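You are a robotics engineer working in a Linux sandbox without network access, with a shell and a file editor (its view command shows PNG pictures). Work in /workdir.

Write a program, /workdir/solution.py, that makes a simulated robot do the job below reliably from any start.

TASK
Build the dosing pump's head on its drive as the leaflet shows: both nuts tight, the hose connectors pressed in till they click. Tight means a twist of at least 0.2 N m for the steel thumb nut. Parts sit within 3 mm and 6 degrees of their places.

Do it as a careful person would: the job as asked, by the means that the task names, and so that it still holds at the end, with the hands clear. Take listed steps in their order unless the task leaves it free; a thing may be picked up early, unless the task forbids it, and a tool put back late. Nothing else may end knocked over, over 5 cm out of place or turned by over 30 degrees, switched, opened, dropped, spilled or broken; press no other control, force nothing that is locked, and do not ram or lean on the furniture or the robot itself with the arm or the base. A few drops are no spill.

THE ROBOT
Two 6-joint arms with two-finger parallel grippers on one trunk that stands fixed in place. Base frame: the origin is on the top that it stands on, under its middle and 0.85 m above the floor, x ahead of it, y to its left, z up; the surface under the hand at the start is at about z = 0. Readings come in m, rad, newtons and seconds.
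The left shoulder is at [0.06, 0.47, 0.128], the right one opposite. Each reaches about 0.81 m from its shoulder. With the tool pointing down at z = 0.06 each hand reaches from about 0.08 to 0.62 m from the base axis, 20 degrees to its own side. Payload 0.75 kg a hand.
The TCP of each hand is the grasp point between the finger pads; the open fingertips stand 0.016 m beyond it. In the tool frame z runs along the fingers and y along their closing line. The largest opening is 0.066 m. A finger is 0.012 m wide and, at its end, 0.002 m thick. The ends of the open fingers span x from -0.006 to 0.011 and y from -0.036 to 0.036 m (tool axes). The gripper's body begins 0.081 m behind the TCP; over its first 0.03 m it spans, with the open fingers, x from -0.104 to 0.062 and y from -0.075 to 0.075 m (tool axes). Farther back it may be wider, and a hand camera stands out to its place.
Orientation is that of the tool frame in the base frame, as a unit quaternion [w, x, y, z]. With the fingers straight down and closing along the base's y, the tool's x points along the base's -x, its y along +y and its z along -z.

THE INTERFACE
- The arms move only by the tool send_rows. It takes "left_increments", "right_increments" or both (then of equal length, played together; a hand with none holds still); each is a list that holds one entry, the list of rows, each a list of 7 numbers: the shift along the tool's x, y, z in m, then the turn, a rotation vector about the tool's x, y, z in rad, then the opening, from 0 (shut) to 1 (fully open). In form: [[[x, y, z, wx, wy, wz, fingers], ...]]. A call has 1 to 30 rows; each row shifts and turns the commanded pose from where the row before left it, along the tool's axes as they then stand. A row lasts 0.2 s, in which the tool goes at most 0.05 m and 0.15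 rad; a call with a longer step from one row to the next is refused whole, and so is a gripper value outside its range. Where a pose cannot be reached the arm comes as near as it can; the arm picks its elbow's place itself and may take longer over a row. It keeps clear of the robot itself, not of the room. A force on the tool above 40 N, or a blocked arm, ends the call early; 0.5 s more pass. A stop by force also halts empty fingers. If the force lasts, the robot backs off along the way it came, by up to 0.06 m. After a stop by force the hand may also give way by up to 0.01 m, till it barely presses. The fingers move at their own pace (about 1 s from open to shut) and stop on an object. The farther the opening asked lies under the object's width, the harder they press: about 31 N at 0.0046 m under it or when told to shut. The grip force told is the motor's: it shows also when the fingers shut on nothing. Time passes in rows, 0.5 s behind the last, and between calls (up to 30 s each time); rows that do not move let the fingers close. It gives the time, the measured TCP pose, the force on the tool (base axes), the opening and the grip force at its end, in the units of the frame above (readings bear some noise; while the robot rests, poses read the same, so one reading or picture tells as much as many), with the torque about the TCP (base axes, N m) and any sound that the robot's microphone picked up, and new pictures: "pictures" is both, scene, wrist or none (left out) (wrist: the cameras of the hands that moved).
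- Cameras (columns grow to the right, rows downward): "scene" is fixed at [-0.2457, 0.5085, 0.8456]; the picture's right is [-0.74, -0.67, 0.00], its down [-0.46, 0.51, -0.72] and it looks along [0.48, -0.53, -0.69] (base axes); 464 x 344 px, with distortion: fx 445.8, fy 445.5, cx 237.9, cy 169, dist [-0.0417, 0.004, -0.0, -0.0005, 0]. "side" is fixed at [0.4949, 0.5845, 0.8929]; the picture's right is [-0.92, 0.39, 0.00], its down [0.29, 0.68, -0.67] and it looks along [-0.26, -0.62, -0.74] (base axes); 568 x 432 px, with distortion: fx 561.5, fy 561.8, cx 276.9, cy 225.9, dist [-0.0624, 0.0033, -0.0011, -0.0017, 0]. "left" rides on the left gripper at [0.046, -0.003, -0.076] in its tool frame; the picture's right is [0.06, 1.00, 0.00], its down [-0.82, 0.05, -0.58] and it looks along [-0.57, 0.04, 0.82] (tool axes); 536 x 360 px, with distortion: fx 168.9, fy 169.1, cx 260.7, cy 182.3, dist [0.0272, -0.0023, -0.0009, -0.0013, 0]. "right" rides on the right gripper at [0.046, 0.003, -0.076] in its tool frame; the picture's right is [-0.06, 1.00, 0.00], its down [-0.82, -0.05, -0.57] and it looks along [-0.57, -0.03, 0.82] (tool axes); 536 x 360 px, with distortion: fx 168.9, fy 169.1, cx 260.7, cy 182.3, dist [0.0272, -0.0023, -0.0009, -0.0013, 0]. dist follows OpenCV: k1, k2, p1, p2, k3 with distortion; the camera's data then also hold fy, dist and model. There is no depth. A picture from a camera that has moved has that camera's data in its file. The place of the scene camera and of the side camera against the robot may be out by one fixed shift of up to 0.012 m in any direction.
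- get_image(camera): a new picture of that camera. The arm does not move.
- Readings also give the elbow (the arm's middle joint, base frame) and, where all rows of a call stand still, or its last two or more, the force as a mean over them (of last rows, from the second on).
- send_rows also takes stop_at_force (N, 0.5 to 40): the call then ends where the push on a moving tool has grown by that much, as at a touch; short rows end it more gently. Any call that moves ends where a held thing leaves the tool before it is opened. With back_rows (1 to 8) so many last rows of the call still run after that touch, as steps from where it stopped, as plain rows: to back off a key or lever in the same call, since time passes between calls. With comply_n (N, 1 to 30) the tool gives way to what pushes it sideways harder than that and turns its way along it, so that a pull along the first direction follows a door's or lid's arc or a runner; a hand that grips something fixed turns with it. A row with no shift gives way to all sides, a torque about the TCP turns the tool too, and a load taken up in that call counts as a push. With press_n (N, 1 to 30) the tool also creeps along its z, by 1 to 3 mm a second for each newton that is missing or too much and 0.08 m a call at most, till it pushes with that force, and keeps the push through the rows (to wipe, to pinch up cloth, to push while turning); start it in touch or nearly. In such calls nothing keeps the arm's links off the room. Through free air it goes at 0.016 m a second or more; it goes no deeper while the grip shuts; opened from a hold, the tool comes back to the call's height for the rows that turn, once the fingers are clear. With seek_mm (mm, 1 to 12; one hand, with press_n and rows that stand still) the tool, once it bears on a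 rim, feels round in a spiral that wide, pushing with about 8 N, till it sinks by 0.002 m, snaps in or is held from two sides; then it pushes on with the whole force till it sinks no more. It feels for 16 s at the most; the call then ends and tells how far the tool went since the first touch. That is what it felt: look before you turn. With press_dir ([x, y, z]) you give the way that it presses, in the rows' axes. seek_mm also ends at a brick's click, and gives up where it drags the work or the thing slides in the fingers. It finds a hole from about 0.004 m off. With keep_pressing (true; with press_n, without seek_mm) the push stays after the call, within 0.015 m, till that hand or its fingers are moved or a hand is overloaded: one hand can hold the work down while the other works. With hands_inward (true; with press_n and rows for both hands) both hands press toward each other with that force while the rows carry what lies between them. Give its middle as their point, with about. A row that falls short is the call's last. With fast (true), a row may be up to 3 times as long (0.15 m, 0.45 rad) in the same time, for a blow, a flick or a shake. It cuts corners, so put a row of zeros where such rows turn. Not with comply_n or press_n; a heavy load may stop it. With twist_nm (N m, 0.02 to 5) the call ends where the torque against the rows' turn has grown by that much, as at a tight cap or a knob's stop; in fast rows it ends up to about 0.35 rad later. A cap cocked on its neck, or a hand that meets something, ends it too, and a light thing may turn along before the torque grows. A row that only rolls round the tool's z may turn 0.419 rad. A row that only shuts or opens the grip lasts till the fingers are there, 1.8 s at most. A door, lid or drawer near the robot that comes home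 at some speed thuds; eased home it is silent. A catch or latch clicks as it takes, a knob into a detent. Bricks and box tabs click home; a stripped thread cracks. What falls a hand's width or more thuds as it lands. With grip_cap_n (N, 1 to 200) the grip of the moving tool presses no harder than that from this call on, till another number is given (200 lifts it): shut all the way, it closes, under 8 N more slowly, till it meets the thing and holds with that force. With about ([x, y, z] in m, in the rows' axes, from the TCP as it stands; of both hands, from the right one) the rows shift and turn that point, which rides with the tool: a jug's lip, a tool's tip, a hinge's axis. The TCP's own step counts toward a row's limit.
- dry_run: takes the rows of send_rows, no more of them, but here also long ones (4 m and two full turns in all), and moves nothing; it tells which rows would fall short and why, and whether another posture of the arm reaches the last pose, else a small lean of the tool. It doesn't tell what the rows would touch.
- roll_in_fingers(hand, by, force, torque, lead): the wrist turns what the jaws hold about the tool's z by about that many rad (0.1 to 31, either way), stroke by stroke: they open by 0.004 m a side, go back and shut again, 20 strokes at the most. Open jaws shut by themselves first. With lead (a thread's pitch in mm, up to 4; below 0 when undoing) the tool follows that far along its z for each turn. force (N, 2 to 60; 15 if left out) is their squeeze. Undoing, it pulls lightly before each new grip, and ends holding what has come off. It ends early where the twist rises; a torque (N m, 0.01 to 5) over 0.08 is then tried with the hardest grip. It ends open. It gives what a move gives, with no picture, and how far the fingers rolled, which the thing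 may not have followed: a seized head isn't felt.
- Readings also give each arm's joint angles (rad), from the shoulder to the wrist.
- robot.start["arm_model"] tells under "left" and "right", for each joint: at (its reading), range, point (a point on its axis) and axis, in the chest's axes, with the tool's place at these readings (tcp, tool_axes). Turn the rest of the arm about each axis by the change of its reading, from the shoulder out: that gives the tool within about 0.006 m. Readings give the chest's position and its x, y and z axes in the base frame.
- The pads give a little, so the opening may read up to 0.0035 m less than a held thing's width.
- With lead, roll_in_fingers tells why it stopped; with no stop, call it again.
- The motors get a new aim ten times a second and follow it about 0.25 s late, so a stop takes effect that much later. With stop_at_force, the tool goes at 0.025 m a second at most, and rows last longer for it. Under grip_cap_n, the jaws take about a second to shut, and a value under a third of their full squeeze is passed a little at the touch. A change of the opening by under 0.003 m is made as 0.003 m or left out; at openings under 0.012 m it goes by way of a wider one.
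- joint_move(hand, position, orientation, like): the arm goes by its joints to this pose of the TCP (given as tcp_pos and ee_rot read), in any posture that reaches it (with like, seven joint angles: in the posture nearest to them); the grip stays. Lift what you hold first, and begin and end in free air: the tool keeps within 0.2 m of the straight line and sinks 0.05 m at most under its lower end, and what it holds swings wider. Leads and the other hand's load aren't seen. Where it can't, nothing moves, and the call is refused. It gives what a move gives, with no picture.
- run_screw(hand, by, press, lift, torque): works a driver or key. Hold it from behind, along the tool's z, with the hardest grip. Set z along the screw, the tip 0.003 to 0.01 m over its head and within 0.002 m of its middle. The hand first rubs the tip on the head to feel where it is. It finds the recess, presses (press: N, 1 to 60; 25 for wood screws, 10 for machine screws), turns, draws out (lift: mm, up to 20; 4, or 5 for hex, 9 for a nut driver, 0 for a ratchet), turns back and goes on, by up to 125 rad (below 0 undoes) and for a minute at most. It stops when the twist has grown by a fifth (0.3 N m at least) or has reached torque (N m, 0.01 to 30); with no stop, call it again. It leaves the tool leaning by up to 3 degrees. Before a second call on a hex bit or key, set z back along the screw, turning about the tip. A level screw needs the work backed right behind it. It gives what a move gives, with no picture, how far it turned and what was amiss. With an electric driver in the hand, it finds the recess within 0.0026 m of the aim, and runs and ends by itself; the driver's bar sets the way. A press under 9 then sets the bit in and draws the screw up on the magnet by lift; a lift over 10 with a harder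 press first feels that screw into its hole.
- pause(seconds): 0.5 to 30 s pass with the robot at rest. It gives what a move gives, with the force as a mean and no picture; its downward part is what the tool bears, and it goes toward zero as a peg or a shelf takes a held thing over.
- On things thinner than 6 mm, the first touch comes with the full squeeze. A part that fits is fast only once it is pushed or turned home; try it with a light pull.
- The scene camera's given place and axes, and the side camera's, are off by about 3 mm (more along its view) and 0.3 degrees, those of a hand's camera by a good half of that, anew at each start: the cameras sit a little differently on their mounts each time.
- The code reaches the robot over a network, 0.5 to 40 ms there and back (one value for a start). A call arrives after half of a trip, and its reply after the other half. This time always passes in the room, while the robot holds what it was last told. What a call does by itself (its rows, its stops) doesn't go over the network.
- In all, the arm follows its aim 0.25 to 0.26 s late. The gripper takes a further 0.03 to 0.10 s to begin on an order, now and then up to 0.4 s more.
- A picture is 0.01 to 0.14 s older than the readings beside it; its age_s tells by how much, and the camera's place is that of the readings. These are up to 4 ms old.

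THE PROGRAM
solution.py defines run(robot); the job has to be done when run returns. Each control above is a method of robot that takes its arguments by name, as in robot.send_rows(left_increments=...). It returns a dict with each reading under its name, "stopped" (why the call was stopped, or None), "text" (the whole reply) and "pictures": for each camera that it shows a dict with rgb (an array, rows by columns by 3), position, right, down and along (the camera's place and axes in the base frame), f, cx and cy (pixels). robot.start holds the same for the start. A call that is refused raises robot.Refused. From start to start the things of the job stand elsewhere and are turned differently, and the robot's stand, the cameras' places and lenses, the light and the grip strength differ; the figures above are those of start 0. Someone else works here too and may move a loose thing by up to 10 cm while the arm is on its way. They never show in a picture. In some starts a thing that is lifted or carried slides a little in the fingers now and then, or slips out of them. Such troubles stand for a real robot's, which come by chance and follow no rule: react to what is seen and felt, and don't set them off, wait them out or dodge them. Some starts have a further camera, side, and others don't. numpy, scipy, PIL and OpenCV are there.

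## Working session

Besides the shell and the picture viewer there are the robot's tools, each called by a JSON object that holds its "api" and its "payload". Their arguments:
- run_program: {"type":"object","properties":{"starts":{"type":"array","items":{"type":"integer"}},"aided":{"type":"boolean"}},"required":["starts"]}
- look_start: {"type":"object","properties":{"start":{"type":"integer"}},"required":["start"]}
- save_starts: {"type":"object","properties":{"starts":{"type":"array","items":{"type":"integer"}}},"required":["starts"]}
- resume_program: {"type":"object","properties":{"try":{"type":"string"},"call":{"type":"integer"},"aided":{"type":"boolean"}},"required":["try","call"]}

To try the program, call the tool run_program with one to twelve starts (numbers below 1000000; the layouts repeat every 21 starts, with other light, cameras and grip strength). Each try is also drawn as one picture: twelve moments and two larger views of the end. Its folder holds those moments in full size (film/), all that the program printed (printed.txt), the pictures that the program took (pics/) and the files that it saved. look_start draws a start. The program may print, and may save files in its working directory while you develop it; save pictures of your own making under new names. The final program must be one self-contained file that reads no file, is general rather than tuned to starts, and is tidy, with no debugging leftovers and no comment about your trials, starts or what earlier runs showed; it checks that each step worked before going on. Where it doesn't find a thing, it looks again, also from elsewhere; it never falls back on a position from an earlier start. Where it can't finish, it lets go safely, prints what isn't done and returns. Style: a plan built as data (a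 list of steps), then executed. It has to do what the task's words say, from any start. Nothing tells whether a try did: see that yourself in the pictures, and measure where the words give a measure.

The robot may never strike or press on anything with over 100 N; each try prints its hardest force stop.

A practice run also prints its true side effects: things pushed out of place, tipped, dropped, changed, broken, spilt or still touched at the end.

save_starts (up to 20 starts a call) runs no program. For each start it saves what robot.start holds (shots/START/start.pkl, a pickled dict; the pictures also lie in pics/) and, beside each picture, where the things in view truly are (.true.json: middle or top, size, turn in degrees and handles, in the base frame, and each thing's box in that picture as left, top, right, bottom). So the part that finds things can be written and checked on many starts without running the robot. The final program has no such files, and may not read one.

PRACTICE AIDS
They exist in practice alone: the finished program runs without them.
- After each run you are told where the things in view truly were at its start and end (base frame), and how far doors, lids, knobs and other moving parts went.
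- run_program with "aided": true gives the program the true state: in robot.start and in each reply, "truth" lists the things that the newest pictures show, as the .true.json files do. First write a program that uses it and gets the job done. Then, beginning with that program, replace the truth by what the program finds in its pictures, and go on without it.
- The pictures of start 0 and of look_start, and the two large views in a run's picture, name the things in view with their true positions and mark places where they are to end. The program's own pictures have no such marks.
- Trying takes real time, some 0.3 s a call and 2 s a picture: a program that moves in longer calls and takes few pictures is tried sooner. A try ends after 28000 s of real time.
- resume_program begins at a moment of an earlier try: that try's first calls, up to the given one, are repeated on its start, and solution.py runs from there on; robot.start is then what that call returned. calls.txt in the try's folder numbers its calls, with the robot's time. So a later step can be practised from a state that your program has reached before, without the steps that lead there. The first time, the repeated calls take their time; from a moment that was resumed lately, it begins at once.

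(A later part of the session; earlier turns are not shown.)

{"api": "run_program", "payload": {"starts": [63,43,66,70,50,72,52,74,54,55,77,62], "aided": true}}

```text
start 63: the program ran to its end; ended at 692 s after 1338 calls; force stops 0; side effects: none; picture: runs/029_start63/film.png
truly, at the start (base frame, m): pump drive middle [0.323, -0.087, 0.067], turned -90.0 degrees; pump rotor middle [0.369, -0.229, 0.025], turned -45.0 degrees; pump roller middle [0.301, 0.029, 0.017], turned -4.0 degrees; pump roller middle [0.385, 0.016, 0.017], turned -99.0 degrees; pump roller middle [0.487, -0.305, 0.009], turned 10.0 degrees; pump roller middle [0.488, -0.27, 0.009], turned -25.0 degrees; rotor disc middle [0.391, -0.339, 0.013], turned 145.0 degrees; tube cassette middle [0.355, 0.113, 0.038], turned -90.0 degrees; pump cover middle [0.177, 0.149, 0.021], turned 30.0 degrees; steel thumb nut middle [0.199, 0.011, 0.016], turned -22.0 degrees; hose connector middle [0.274, -0.198, 0.015], turned -74.0 degrees; steel thumb nut middle [0.282, -0.273, 0.016], turned -180.0 degrees; hose connector middle [0.265, -0.463, 0.007], turned 175.0 degrees; water bottle cap middle [0.52, 0.49, 0.164], turned -85.0 degrees; small beaker middle [0.39, 0.495, 0.034], turned -120.0 degrees; lab beaker middle [0.38, 0.39, 0.048], turned -70.0 degrees
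truly, at the end (base frame, m): pump drive middle [0.323, -0.088, 0.067], turned -90.0 degrees; pump rotor middle [0.328, -0.088, 0.088], turned -94.0 degrees; pump roller middle [0.348, -0.089, 0.089], turned -99.0 degrees; pump roller middle [0.33, -0.067, 0.089], turned -116.0 degrees; pump roller middle [0.327, -0.108, 0.089], turned 13.0 degrees; pump roller middle [0.308, -0.086, 0.089], turned -116.0 degrees; rotor disc middle [0.328, -0.088, 0.102], turned 176.0 degrees; tube cassette middle [0.321, -0.088, 0.1], turned -90.0 degrees; pump cover middle [0.328, -0.088, 0.122], turned 90.0 degrees; steel thumb nut middle [0.328, -0.137, 0.123], turned -40.0 degrees; hose connector middle [0.277, -0.134, 0.117], turned 18.0 degrees; steel thumb nut middle [0.328, -0.039, 0.123], turned 145.0 degrees; hose connector middle [0.277, -0.042, 0.117], turned 23.0 degrees; tube stopper middle [0.221, 0.457, 0.107], turned -93.0 degrees; tube stopper middle [0.222, 0.481, 0.107], turned -90.0 degrees; tube stopper middle [0.222, 0.507, 0.107], turned -90.0 degrees
sim 692 real 1644 in calls 1419 pictures 217 cpu 96

start 43: the program ran to its end; ended at 720 s after 1411 calls; force stops 0; side effects: none; picture: runs/029_start43/film.png
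truly, at the start (base frame, m): pump drive middle [0.31, -0.068, 0.067], turned -92.0 degrees; pump rotor middle [0.378, -0.191, 0.025], turned -92.0 degrees; pump roller middle [0.451, -0.18, 0.009], turned -69.0 degrees; pump roller middle [0.455, -0.044, 0.009], turned -171.0 degrees; pump roller middle [0.395, -0.34, 0.017], turned -158.0 degrees; pump roller middle [0.467, -0.37, 0.009], turned 36.0 degrees; rotor disc middle [0.468, -0.305, 0.005], turned -4.0 degrees; tube cassette middle [0.348, 0.131, 0.038], turned -92.0 degrees; pump cover middle [0.178, 0.083, 0.021], turned 16.0 degrees; steel thumb nut middle [0.174, 0.0, 0.016], turned 125.0 degrees; hose connector middle [0.363, -0.402, 0.007], turned -153.0 degrees; steel thumb nut middle [0.286, -0.373, 0.016], turned -1.0 degrees; hose connector middle [0.245, -0.423, 0.007], turned 67.0 degrees; water bottle cap middle [0.52, 0.49, 0.164], turned -85.0 degrees; small beaker middle [0.39, 0.495, 0.034], turned -120.0 degrees; lab beaker middle [0.38, 0.39, 0.048], turned -70.0 degrees
truly, at the end (base frame, m): pump drive middle [0.309, -0.069, 0.067], turned -92.0 degrees; pump rotor middle [0.314, -0.069, 0.088], turned -92.0 degrees; pump roller middle [0.315, -0.049, 0.089], turned -68.0 degrees; pump roller middle [0.294, -0.068, 0.089], turned 152.0 degrees; pump roller middle [0.335, -0.07, 0.089], turned -160.0 degrees; pump roller middle [0.313, -0.09, 0.089], turned 32.0 degrees; rotor disc middle [0.315, -0.069, 0.102], turned -2.0 degrees; tube cassette middle [0.307, -0.069, 0.1], turned -92.0 degrees; pump cover middle [0.314, -0.07, 0.122], turned -92.0 degrees; steel thumb nut middle [0.312, -0.118, 0.123], turned 109.0 degrees; hose connector middle [0.264, -0.022, 0.117],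 turned 6.0 degrees; steel thumb nut middle [0.316, -0.02, 0.123], turned -19.0 degrees; hose connector middle [0.261, -0.114, 0.117], turned -47.0 degrees; tube stopper middle [0.221, 0.457, 0.107], turned -94.0 degrees; tube stopper middle [0.222, 0.482, 0.107], turned -90.0 degrees; tube stopper middle [0.222, 0.509, 0.107], turned -89.0 degrees
sim 720 real 1717 in calls 1481 pictures 229 cpu 91

start 66: the program ran to its end; ended at 824 s after 1450 calls; force stops 0; side effects: none; picture: runs/029_start66/film.png
truly, at the start (base frame, m): pump drive middle [0.325, -0.09, 0.067], turned -90.0 degrees; pump rotor middle [0.442, -0.171, 0.024], turned -1.0 degrees; pump roller middle [0.464, -0.303, 0.009], turned -64.0 degrees; pump roller middle [0.365, 0.011, 0.017], turned -68.0 degrees; pump roller middle [0.467, -0.261, 0.009], turned 99.0 degrees; pump roller middle [0.317, -0.205, 0.017], turned 108.0 degrees; rotor disc middle [0.377, -0.356, 0.013], turned 76.0 degrees; tube cassette middle [0.4, 0.13, 0.038], turned -91.0 degrees; pump cover middle [0.17, 0.094, 0.02], turned 34.0 degrees; steel thumb nut middle [0.161, -0.12, 0.008], turned 160.0 degrees; hose connector middle [0.269, 0.017, 0.015], turned 113.0 degrees; steel thumb nut middle [0.305, -0.423, 0.013], turned -173.0 degrees; hose connector middle [0.231, -0.227, 0.015], turned -30.0 degrees; water bottle cap middle [0.52, 0.49, 0.164], turned -85.0 degrees; small beaker middle [0.39, 0.495, 0.034], turned -120.0 degrees; lab beaker middle [0.38, 0.39, 0.048], turned -70.0 degrees
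truly, at the end (base frame, m): pump drive middle [0.325, -0.09, 0.067], turned -90.0 degrees; pump rotor middle [0.33, -0.09, 0.088], turned -94.0 degrees; pump roller middle [0.328, -0.111, 0.089], turned -56.0 degrees; pump roller middle [0.309, -0.089, 0.089], turned 36.0 degrees; pump roller middle [0.35, -0.092, 0.089], turned -156.0 degrees; rotor disc middle [0.33, -0.09, 0.102], turned 87.0 degrees; tube cassette middle [0.321, -0.09, 0.1], turned -90.0 degrees; pump cover middle [0.33, -0.089, 0.122], turned 90.0 degrees; steel thumb nut middle [0.33, -0.139, 0.123], turned 82.0 degrees; hose connector middle [0.277, -0.044, 0.117], turned 114.0 degrees; steel thumb nut middle [0.33, -0.041, 0.123], turned 24.0 degrees; hose connector middle [0.278, -0.136, 0.117], turned 23.0 degrees; tube stopper middle [0.221, 0.457, 0.107], turned -94.0 degrees; tube stopper middle [0.222, 0.481, 0.107], turned -90.0 degrees; tube stopper middle [0.222, 0.507, 0.107], turned -90.0 degrees; water bottle cap middle [0.52, 0.49, 0.164], turned -85.0 degrees
sim 824 real 1907 in calls 1665 pictures 278 cpu 106

start 70: the program ran to its end; ended at 775 s after 1406 calls; force stops 0; side effects: none; picture: runs/029_start70/film.png
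truly, at the start (base frame, m): pump drive middle [0.325, -0.09, 0.067], turned -90.0 degrees; pump rotor middle [0.386, -0.246, 0.025], turned -1.0 degrees; pump roller middle [0.476, -0.337, 0.009], turned -118.0 degrees; pump roller middle [0.359, 0.015, 0.017], turned -149.0 degrees; pump roller middle [0.474, -0.275, 0.009], turned -141.0 degrees; pump roller middle [0.306, -0.277, 0.017], turned 102.0 degrees; rotor disc middle [0.404, -0.33, 0.013], turned -3.0 degrees; tube cassette middle [0.377, 0.154, 0.038], turned 153.0 degrees; pump cover middle [0.201, 0.197, 0.021], turned -59.0 degrees; steel thumb nut middle [0.212, -0.202, 0.016], turned 86.0 degrees; hose connector middle [0.202, -0.068, 0.015], turned 106.0 degrees; steel thumb nut middle [0.191, -0.464, 0.008], turned -32.0 degrees; hose connector middle [0.352, -0.382, 0.015], turned -64.0 degrees; water bottle cap middle [0.52, 0.49, 0.164], turned -85.0 degrees; small beaker middle [0.39, 0.495, 0.034], turned -120.0 degrees; lab beaker middle [0.38, 0.39, 0.048], turned -70.0 degrees
truly, at the end (base frame, m): pump drive middle [0.325, -0.092, 0.067], turned -91.0 degrees; pump rotor middle [0.33, -0.091, 0.088], turned -1.0 degrees; pump roller middle [0.33, -0.112, 0.089], turned -110.0 degrees; pump roller middle [0.31, -0.091, 0.089], turned -76.0 degrees; pump roller middle [0.35, -0.092, 0.089], turned -120.0 degrees; pump roller middle [0.331, -0.071, 0.089], turned 129.0 degrees; rotor disc middle [0.33, -0.091, 0.102], turned -1.0 degrees; tube cassette middle [0.322, -0.092, 0.1], turned -91.0 degrees; pump cover middle [0.33, -0.092, 0.122], turned -91.0 degrees; steel thumb nut middle [0.329, -0.141, 0.123], turned 51.0 degrees; hose connector middle [0.279, -0.045, 0.117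], turned 21.0 degrees; steel thumb nut middle [0.331, -0.043, 0.123], turned -127.0 degrees; hose connector middle [0.278, -0.138, 0.117], turned -67.0 degrees; tube stopper middle [0.221, 0.457, 0.107], turned -93.0 degrees; tube stopper middle [0.222, 0.481, 0.107], turned -90.0 degrees; glass test tube middle [0.247, 0.428, 0.055], turned -90.0 degrees
sim 775 real 1761 in calls 1512 pictures 246 cpu 108

start 50: the program ran to its end; ended at 901 s after 1273 calls; force stops 0; side effects: none; picture: runs/029_start50/film.png
truly, at the start (base frame, m): pump drive middle [0.314, -0.085, 0.067], turned -88.0 degrees; pump rotor middle [0.49, -0.287, 0.017], turned 92.0 degrees; pump roller middle [0.407, -0.101, 0.017], turned 10.0 degrees; pump roller middle [0.323, -0.233, 0.017], turned 3.0 degrees; pump roller middle [0.46, -0.209, 0.009], turned 50.0 degrees; pump roller middle [0.465, -0.146, 0.009], turned 117.0 degrees; rotor disc middle [0.371, -0.343, 0.013], turned 6.0 degrees; tube cassette middle [0.33, 0.167, 0.038], turned 105.0 degrees; pump cover middle [0.215, 0.112, 0.021], turned -88.0 degrees; steel thumb nut middle [0.175, -0.332, 0.012], turned -45.0 degrees; hose connector middle [0.182, -0.184, 0.015], turned -172.0 degrees; steel thumb nut middle [0.196, -0.018, 0.016], turned 48.0 degrees; hose connector middle [0.188, -0.115, 0.015], turned 130.0 degrees; water bottle cap middle [0.52, 0.49, 0.164], turned -85.0 degrees; small beaker middle [0.39, 0.495, 0.034], turned -120.0 degrees; lab beaker middle [0.38, 0.39, 0.048], turned -70.0 degrees
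truly, at the end (base frame, m): pump drive middle [0.314, -0.088, 0.067], turned -89.0 degrees; pump rotor middle [0.319, -0.088, 0.088], turned 91.0 degrees; pump roller middle [0.319, -0.109, 0.089], turned 98.0 degrees; pump roller middle [0.318, -0.068, 0.089], turned 25.0 degrees; pump roller middle [0.339, -0.088, 0.089], turned 95.0 degrees; pump roller middle [0.299, -0.088, 0.089], turned 83.0 degrees; rotor disc middle [0.319, -0.088, 0.102], turned 2.0 degrees; tube cassette middle [0.311, -0.088, 0.1], turned -89.0 degrees; pump cover middle [0.319, -0.089, 0.122], turned -89.0 degrees; steel thumb nut middle [0.318, -0.039, 0.123], turned -149.0 degrees; hose connector middle [0.267, -0.135, 0.117], turned 41.0 degrees; steel thumb nut middle [0.319, -0.137, 0.123], turned -64.0 degrees; hose connector middle [0.21, -0.134, 0.015], turned -141.0 degrees; tube stopper middle [0.222, 0.481, 0.107], turned -90.0 degrees; tube stopper middle [0.222, 0.507, 0.107], turned -90.0 degrees; water bottle cap middle [0.52, 0.49, 0.164], turned -85.0 degrees
264 setback: the cover does not sit in its place
766 setback: the connector is not where it was
805 setback: no connector was found that a hand can bring to its seat
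868 setback: no connector was found that a hand can bring to its seat
868 given up: no connector was found that a hand can bring to its seat
868 not done: connector 2 pressed in
sim 901 real 2054 in calls 1679 pictures 281 cpu 227

start 72: the program ran to its end; ended at 974 s after 1157 calls; force stops 0; side effects: none; picture: runs/029_start72/film.png
truly, at the start (base frame, m): pump drive middle [0.325, -0.09, 0.067], turned -90.0 degrees; pump rotor middle [0.486, -0.367, 0.017], turned -171.0 degrees; pump roller middle [0.387, -0.196, 0.017], turned 125.0 degrees; pump roller middle [0.487, -0.306, 0.009], turned 89.0 degrees; pump roller middle [0.302, -0.227, 0.017], turned 35.0 degrees; pump roller middle [0.466, -0.138, 0.009], turned -16.0 degrees; rotor disc middle [0.389, -0.251, 0.013], turned -1.0 degrees; tube cassette middle [0.396, 0.116, 0.038], turned -85.0 degrees; pump cover middle [0.251, 0.057, 0.021], turned 17.0 degrees; steel thumb nut middle [0.162, -0.129, 0.008], turned 24.0 degrees; hose connector middle [0.234, -0.032, 0.015], turned 82.0 degrees; steel thumb nut middle [0.223, -0.078, 0.016], turned -3.0 degrees; hose connector middle [0.188, -0.212, 0.015], turned 159.0 degrees; water bottle cap middle [0.52, 0.49, 0.164], turned -85.0 degrees; small beaker middle [0.39, 0.495, 0.034], turned -120.0 degrees; lab beaker middle [0.38, 0.39, 0.048], turned -70.0 degrees
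truly, at the end (base frame, m): pump drive middle [0.325, -0.092, 0.067], turned -91.0 degrees; pump rotor middle [0.331, -0.092, 0.088], turned 176.0 degrees; pump roller middle [0.329, -0.113, 0.089], turned 110.0 degrees; pump roller middle [0.332, -0.072, 0.089], turned 65.0 degrees; pump roller middle [0.31, -0.091, 0.089], turned -71.0 degrees; rotor disc middle [0.331, -0.092, 0.102], turned -3.0 degrees; tube cassette middle [0.323, -0.093, 0.1], turned -91.0 degrees; pump cover middle [0.33, -0.093, 0.122], turned -91.0 degrees; steel thumb nut middle [0.331, -0.043, 0.123], turned -26.0 degrees; hose connector middle [0.233, -0.032, 0.015], turned 82.0 degrees; steel thumb nut middle [0.329, -0.141, 0.123], turned 9.0 degrees; hose connector middle [0.278, -0.138, 0.117], turned 109.0 degrees; tube stopper middle [0.221, 0.457, 0.107], turned -93.0 degrees; water bottle cap middle [0.52, 0.49, 0.164], turned -85.0 degrees; glass test tube middle [0.247, 0.428, 0.055], turned -90.0 degrees; lab beaker middle [0.38, 0.39, 0.048], turned -70.0 degrees
252 setback: the right arm was stopped (stopped in row 7 (right hand): the held thing left the tool; the commanded pose is now the measured one)
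839 setback: no connector was found that a hand can bring to its seat
877 setback: no connector was found that a hand can bring to its seat
941 setback: no connector was found that a hand can bring to its seat
941 given up: no connector was found that a hand can bring to its seat
941 not done: connector 2 pressed in
sim 974 real 2041 in calls 1648 pictures 295 cpu 207

start 52: the program ran to its end; ended at 912 s after 1898 calls; force stops 0; side effects: none; picture: runs/029_start52/film.png
truly, at the start (base frame, m): pump drive middle [0.325, -0.09, 0.067], turned -90.0 degrees; pump rotor middle [0.38, -0.235, 0.025], turned -90.0 degrees; pump roller middle [0.456, -0.226, 0.009], turned -100.0 degrees; pump roller middle [0.316, -0.207, 0.017], turned -64.0 degrees; pump roller middle [0.467, -0.275, 0.009], turned 178.0 degrees; pump roller middle [0.468, -0.319, 0.009], turned 139.0 degrees; rotor disc middle [0.401, -0.341, 0.013], turned 164.0 degrees; tube cassette middle [0.298, 0.169, 0.038], turned -135.0 degrees; pump cover middle [0.178, -0.066, 0.02], turned 58.0 degrees; steel thumb nut middle [0.233, -0.299, 0.016], turned 113.0 degrees; hose connector middle [0.238, -0.468, 0.007], turned -126.0 degrees; steel thumb nut middle [0.315, -0.467, 0.008], turned -173.0 degrees; hose connector middle [0.164, -0.323, 0.007], turned -113.0 degrees; water bottle cap middle [0.52, 0.49, 0.164], turned -85.0 degrees; small beaker middle [0.39, 0.495, 0.034], turned -120.0 degrees; lab beaker middle [0.38, 0.39, 0.048], turned -70.0 degrees
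truly, at the end (base frame, m): pump drive middle [0.325, -0.09, 0.067], turned -90.0 degrees; pump rotor middle [0.329, -0.09, 0.088], turned -90.0 degrees; pump roller middle [0.329, -0.07, 0.089], turned -67.0 degrees; pump roller middle [0.309, -0.09, 0.089], turned 130.0 degrees; pump roller middle [0.35, -0.09, 0.089], turned 143.0 degrees; rotor disc middle [0.33, -0.09, 0.102], turned 180.0 degrees; tube cassette middle [0.322, -0.09, 0.1], turned -90.0 degrees; pump cover middle [0.33, -0.09, 0.122], turned 89.0 degrees; steel thumb nut middle [0.33, -0.041, 0.123], turned 64.0 degrees; hose connector middle [0.278, -0.044, 0.117], turned 129.0 degrees; steel thumb nut middle [0.329, -0.139, 0.123], turned 126.0 degrees; hose connector middle [0.278, -0.135, 0.117], turned 40.0 degrees; tube stopper middle [0.22, 0.457, 0.107], turned -97.0 degrees; tube stopper middle [0.222, 0.482, 0.107], turned -90.0 degrees; glass test tube middle [0.247, 0.428, 0.055], turned -90.0 degrees; sample tube middle [0.222, 0.429, 0.055], turned -90.0 degrees
194 setback: the cassette does not lie in the fingers as it should
sim 912 real 2196 in calls 1848 pictures 306 cpu 157

start 74: the program ran to its end; ended at 432 s after 359 calls; force stops 0; side effects: none; picture: runs/029_start74/film.png
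truly, at the start (base frame, m): pump drive middle [0.317, -0.078, 0.067], turned -91.0 degrees; pump rotor middle [0.342, -0.289, 0.025], turned -86.0 degrees; pump roller middle [0.343, -0.366, 0.017], turned -26.0 degrees; pump roller middle [0.417, 0.023, 0.017], turned 121.0 degrees; pump roller middle [0.419, -0.27, 0.017], turned 9.0 degrees; pump roller middle [0.367, -0.187, 0.017], turned 150.0 degrees; rotor disc middle [0.426, -0.352, 0.011], turned -34.0 degrees; tube cassette middle [0.353, 0.121, 0.038], turned -91.0 degrees; pump cover middle [0.192, 0.121, 0.021], turned 168.0 degrees; steel thumb nut middle [0.191, 0.041, 0.016], turned 95.0 degrees; hose connector middle [0.254, -0.44, 0.007], turned 51.0 degrees; steel thumb nut middle [0.211, -0.383, 0.016], turned 13.0 degrees; hose connector middle [0.187, -0.302, 0.015], turned -140.0 degrees; water bottle cap middle [0.52, 0.49, 0.164], turned -85.0 degrees; small beaker middle [0.39, 0.495, 0.034], turned -120.0 degrees; lab beaker middle [0.38, 0.39, 0.048], turned -70.0 degrees
truly, at the end (base frame, m): pump drive middle [0.317, -0.078, 0.067], turned -91.0 degrees; pump rotor middle [0.322, -0.078, 0.088], turned -88.0 degrees; pump roller middle [0.301, -0.079, 0.089], turned -31.0 degrees; pump roller middle [0.323, -0.099, 0.089], turned 161.0 degrees; pump roller middle [0.342, -0.078, 0.089], turned 9.0 degrees; pump roller middle [0.32, -0.058, 0.089], turned 160.0 degrees; rotor disc middle [0.322, -0.078, 0.102], turned 2.0 degrees; tube cassette middle [0.313, -0.078, 0.1], turned -91.0 degrees; pump cover middle [0.192, 0.121, 0.021], turned 168.0 degrees; steel thumb nut middle [0.191, 0.041, 0.016], turned 95.0 degrees; hose connector middle [0.254, -0.44, 0.007], turned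 51.0 degrees; steel thumb nut middle [0.211, -0.383, 0.016], turned 13.0 degrees; hose connector middle [0.187, -0.302, 0.015], turned -140.0 degrees; tube stopper middle [0.221, 0.457, 0.107], turned -93.0 degrees; tube stopper middle [0.222, 0.481, 0.107], turned -90.0 degrees; tube stopper middle [0.222, 0.507, 0.107], turned -90.0 degrees
209 setback: the right arm was stopped (stopped in row 7 (right hand): the held thing left the tool; the commanded pose is now the measured one)
303 setback: the cassette does not sit in its place
336 setback: the drive is not where it was
399 setback: the drive is not where it was
399 given up: the drive is not where it was
399 not done: cassette on the studs
399 not done: cover on the studs
399 not done: nut 1 on its stud
399 not done: nut 1 tight
399 not done: nut 2 on its stud
399 not done: nut 2 tight
399 not done: connector 1 pressed in
399 not done: connector 2 pressed in
sim 432 real 840 in calls 507 pictures 143 cpu 158

start 54: the program ran to its end; ended at 418 s after 368 calls; force stops 0; side effects: none; picture: runs/029_start54/film.png
truly, at the start (base frame, m): pump drive middle [0.31, -0.058, 0.067], turned -92.0 degrees; pump rotor middle [0.38, -0.199, 0.025], turned -169.0 degrees; pump roller middle [0.458, -0.117, 0.009], turned -28.0 degrees; pump roller middle [0.467, -0.359, 0.009], turned 155.0 degrees; pump roller middle [0.459, -0.18, 0.009], turned 10.0 degrees; pump roller middle [0.303, -0.319, 0.017], turned -71.0 degrees; rotor disc middle [0.383, -0.31, 0.013], turned 101.0 degrees; tube cassette middle [0.389, 0.12, 0.038], turned -115.0 degrees; pump cover middle [0.187, 0.157, 0.021], turned -154.0 degrees; steel thumb nut middle [0.178, 0.031, 0.016], turned 124.0 degrees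; hose connector middle [0.181, -0.38, 0.008], turned -129.0 degrees; steel thumb nut middle [0.319, -0.431, 0.008], turned 126.0 degrees; hose connector middle [0.208, -0.234, 0.015], turned -36.0 degrees; water bottle cap middle [0.52, 0.49, 0.164], turned -85.0 degrees; small beaker middle [0.39, 0.495, 0.034], turned -120.0 degrees; lab beaker middle [0.38, 0.39, 0.048], turned -70.0 degrees
truly, at the end (base frame, m): pump drive middle [0.31, -0.058, 0.067], turned -92.0 degrees; pump rotor middle [0.315, -0.058, 0.088], turned 179.0 degrees; pump roller middle [0.295, -0.057, 0.089], turned -85.0 degrees; pump roller middle [0.462, -0.257, 0.009], turned 155.0 degrees; pump roller middle [0.336, -0.059, 0.089], turned 67.0 degrees; pump roller middle [0.316, -0.038, 0.089], turned -75.0 degrees; rotor disc middle [0.383, -0.31, 0.013], turned 101.0 degrees; tube cassette middle [0.389, 0.12, 0.038], turned -115.0 degrees; pump cover middle [0.187, 0.157, 0.021], turned -154.0 degrees; steel thumb nut middle [0.178, 0.031, 0.016], turned 124.0 degrees; hose connector middle [0.181, -0.38, 0.008], turned -129.0 degrees; steel thumb nut middle [0.319, -0.431, 0.008], turned 126.0 degrees; hose connector middle [0.208, -0.234, 0.015], turned -36.0 degrees; tube stopper middle [0.22, 0.457, 0.107], turned -95.0 degrees; tube stopper middle [0.222, 0.482, 0.107], turned -90.0 degrees; water bottle cap middle [0.52, 0.49, 0.164], turned -85.0 degrees
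98 setback: the rotor does not sit in its place
168 setback: the roller does not lie in the fingers as it should
312 setback: the roller is not where it was
405 setback: the roller does not lie in the fingers as it should
415 given up: the roller does not lie in the fingers as it should
415 not done: roller 4 on its pin
415 not done: disc on the pins
415 not done: cassette on the studs
415 not done: cover on the studs
415 not done: nut 1 on its stud
415 not done: nut 1 tight
415 not done: nut 2 on its stud
415 not done: nut 2 tight
415 not done: connector 1 pressed in
415 not done: connector 2 pressed in
sim 418 real 769 in calls 481 pictures 138 cpu 141

start 55: the program ran to its end; ended at 922 s after 1751 calls; force stops 0; side effects: none; picture: runs/029_start55/film.png
truly, at the start (base frame, m): pump drive middle [0.325, -0.09, 0.067], turned -90.0 degrees; pump rotor middle [0.413, -0.237, 0.025], turned -17.0 degrees; pump roller middle [0.294, -0.316, 0.017], turned 52.0 degrees; pump roller middle [0.461, -0.004, 0.009], turned 102.0 degrees; pump roller middle [0.47, -0.32, 0.009], turned 143.0 degrees; pump roller middle [0.429, -0.144, 0.017], turned -127.0 degrees; rotor disc middle [0.391, -0.371, 0.013], turned 60.0 degrees; tube cassette middle [0.393, 0.092, 0.038], turned -89.0 degrees; pump cover middle [0.191, 0.037, 0.021], turned -4.0 degrees; steel thumb nut middle [0.267, -0.383, 0.016], turned -103.0 degrees; hose connector middle [0.285, -0.264, 0.015], turned -11.0 degrees; steel thumb nut middle [0.257, -0.441, 0.008], turned -150.0 degrees; hose connector middle [0.17, -0.171, 0.007], turned -79.0 degrees; water bottle cap middle [0.52, 0.49, 0.164], turned -85.0 degrees; small beaker middle [0.39, 0.495, 0.034],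 turned -120.0 degrees; lab beaker middle [0.38, 0.39, 0.048], turned -70.0 degrees
truly, at the end (base frame, m): pump drive middle [0.324, -0.091, 0.067], turned -90.0 degrees; pump rotor middle [0.329, -0.092, 0.088], turned 1.0 degrees; pump roller middle [0.33, -0.071, 0.089], turned 60.0 degrees; pump roller middle [0.309, -0.092, 0.089], turned 39.0 degrees; pump roller middle [0.33, -0.112, 0.089], turned 159.0 degrees; rotor disc middle [0.33, -0.092, 0.102], turned 90.0 degrees; tube cassette middle [0.321, -0.092, 0.1], turned -91.0 degrees; pump cover middle [0.329, -0.092, 0.122], turned -91.0 degrees; steel thumb nut middle [0.33, -0.042, 0.123], turned -123.0 degrees; hose connector middle [0.276, -0.137, 0.117], turned 26.0 degrees; steel thumb nut middle [0.329, -0.14, 0.123], turned -166.0 degrees; hose connector middle [0.277, -0.046, 0.117], turned 40.0 degrees; tube stopper middle [0.221, 0.457, 0.107], turned -94.0 degrees; tube stopper middle [0.222, 0.481, 0.107], turned -90.0 degrees; tube stopper middle [0.222, 0.507, 0.107], turned -90.0 degrees; water bottle cap middle [0.52, 0.49, 0.164], turned -85.0 degrees
664 setback: the right hand has come down on something
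750 setback: the right hand has come down on something
sim 922 real 2098 in calls 1755 pictures 268 cpu 188

start 77: the program ran to its end; ended at 1115 s after 2270 calls; force stops 0; side effects: none; picture: runs/029_start77/film.png
truly, at the start (base frame, m): pump drive middle [0.331, -0.087, 0.067], turned -90.0 degrees; pump rotor middle [0.388, -0.232, 0.025], turned -90.0 degrees; pump roller middle [0.388, 0.02, 0.017], turned 10.0 degrees; pump roller middle [0.431, -0.017, 0.017], turned 40.0 degrees; pump roller middle [0.304, -0.252, 0.017], turned -160.0 degrees; pump roller middle [0.453, -0.216, 0.007], turned 89.0 degrees; rotor disc middle [0.458, -0.324, 0.01], turned 124.0 degrees; tube cassette middle [0.365, 0.148, 0.038], turned 50.0 degrees; pump cover middle [0.224, 0.162, 0.021], turned 94.0 degrees; steel thumb nut middle [0.299, -0.412, 0.013], turned -176.0 degrees; hose connector middle [0.232, -0.439, 0.007], turned -64.0 degrees; steel thumb nut middle [0.323, -0.462, 0.008], turned -5.0 degrees; hose connector middle [0.208, -0.308, 0.015], turned -139.0 degrees; water bottle cap middle [0.52, 0.49, 0.164], turned -85.0 degrees; small beaker middle [0.39, 0.495, 0.034], turned -120.0 degrees; lab beaker middle [0.38, 0.39, 0.048], turned -70.0 degrees
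truly, at the end (base frame, m): pump drive middle [0.331, -0.088, 0.067], turned -90.0 degrees; pump rotor middle [0.336, -0.088, 0.088], turned -90.0 degrees; pump roller middle [0.336, -0.068, 0.089], turned 6.0 degrees; pump roller middle [0.316, -0.088, 0.089], turned 23.0 degrees; pump roller middle [0.356, -0.088, 0.089], turned -157.0 degrees; pump roller middle [0.336, -0.109, 0.089], turned -119.0 degrees; rotor disc middle [0.336, -0.088, 0.102], turned 180.0 degrees; tube cassette middle [0.328, -0.088, 0.1], turned -90.0 degrees; pump cover middle [0.336, -0.089, 0.122], turned 90.0 degrees; steel thumb nut middle [0.336, -0.039, 0.123], turned -94.0 degrees; hose connector middle [0.284, -0.043, 0.117], turned 142.0 degrees; steel thumb nut middle [0.336, -0.137, 0.123], turned -40.0 degrees; hose connector middle [0.284, -0.134, 0.117], turned 40.0 degrees; water bottle cap middle [0.52, 0.49, 0.164], turned -85.0 degrees; glass test tube middle [0.247, 0.48, 0.055], turned -90.0 degrees; lab beaker middle [0.38, 0.39, 0.048], turned -70.0 degrees
421 setback: the cover does not go onto its seat
sim 1115 real 2442 in calls 2059 pictures 360 cpu 210

start 62: the program ran to its end; ended at 840 s after 1705 calls; force stops 0; side effects: none; picture: runs/029_start62/film.png
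truly, at the start (base frame, m): pump drive middle [0.325, -0.09, 0.067], turned -90.0 degrees; pump rotor middle [0.38, -0.235, 0.025], turned -90.0 degrees; pump roller middle [0.307, -0.215, 0.017], turned -90.0 degrees; pump roller middle [0.453, 0.007, 0.009], turned 17.0 degrees; pump roller middle [0.326, -0.346, 0.017], turned -46.0 degrees; pump roller middle [0.482, -0.304, 0.009], turned 27.0 degrees; rotor disc middle [0.385, -0.343, 0.013], turned 11.0 degrees; tube cassette middle [0.369, 0.153, 0.038], turned 6.0 degrees; pump cover middle [0.217, 0.148, 0.021], turned -133.0 degrees; steel thumb nut middle [0.202, -0.442, 0.008], turned -36.0 degrees; hose connector middle [0.197, -0.059, 0.015], turned -160.0 degrees; steel thumb nut middle [0.195, -0.313, 0.016], turned -61.0 degrees; hose connector middle [0.246, -0.231, 0.015], turned -56.0 degrees; water bottle cap middle [0.52, 0.49, 0.164], turned -85.0 degrees; small beaker middle [0.39, 0.495, 0.034], turned -120.0 degrees; lab beaker middle [0.38, 0.39, 0.048], turned -70.0 degrees
truly, at the end (base frame, m): pump drive middle [0.325, -0.091, 0.067], turned -91.0 degrees; pump rotor middle [0.33, -0.091, 0.088], turned -91.0 degrees; pump roller middle [0.33, -0.111, 0.089], turned -63.0 degrees; pump roller middle [0.35, -0.092, 0.089], turned -50.0 degrees; pump roller middle [0.309, -0.091, 0.089], turned 19.0 degrees; rotor disc middle [0.33, -0.091, 0.102], turned 89.0 degrees; tube cassette middle [0.322, -0.091, 0.1], turned -91.0 degrees; pump cover middle [0.33, -0.091, 0.122], turned 89.0 degrees; steel thumb nut middle [0.329, -0.14, 0.123], turned -39.0 degrees; hose connector middle [0.278, -0.045, 0.117], turned -49.0 degrees; steel thumb nut middle [0.33, -0.042, 0.123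], turned -79.0 degrees; hose connector middle [0.278, -0.137, 0.117], turned 25.0 degrees; tube stopper middle [0.221, 0.457, 0.107], turned -94.0 degrees; tube stopper middle [0.222, 0.481, 0.107], turned -90.0 degrees; tube stopper middle [0.222, 0.507, 0.107], turned -90.0 degrees; water bottle cap middle [0.52, 0.49, 0.164], turned -85.0 degrees
187 setback: the disc is not where it was
sim 840 real 1906 in calls 1585 pictures 231 cpu 146
```

```bash
cd /workdir; ls; ls s; wc -l s/*
```

```text
an1.py
armcal.py
ba1.py
ba2.py
ba3.py
ba4.py
build.py
cam.py
dev.py
ed.py
edge.py
kin.py
off.py
pics
rect.py
runs
s
shots
solution.py
src
start0
t1.py
t10.py
t11.py
t12.py
t13.py
t14.py
t15.py
t16.py
t17.py
t18.py
t19.py
t2.py
t20.py
t21.py
t22.py
t23.py
t24.py
t3.py
t4.py
t5.py
t6.py
t7.py
t8.py
t9.py
tl.py
v
v.sh
x
10_geo.py
20_shape.py
30_vision.py
40_calib.py
50_arm.py
60_plan.py
65_find.py
70_job.py
    97 s/10_geo.py
   292 s/20_shape.py
   155 s/30_vision.py
   221 s/40_calib.py
   195 s/50_arm.py
   342 s/60_plan.py
   194 s/65_find.py
   627 s/70_job.py
  2123 total
```

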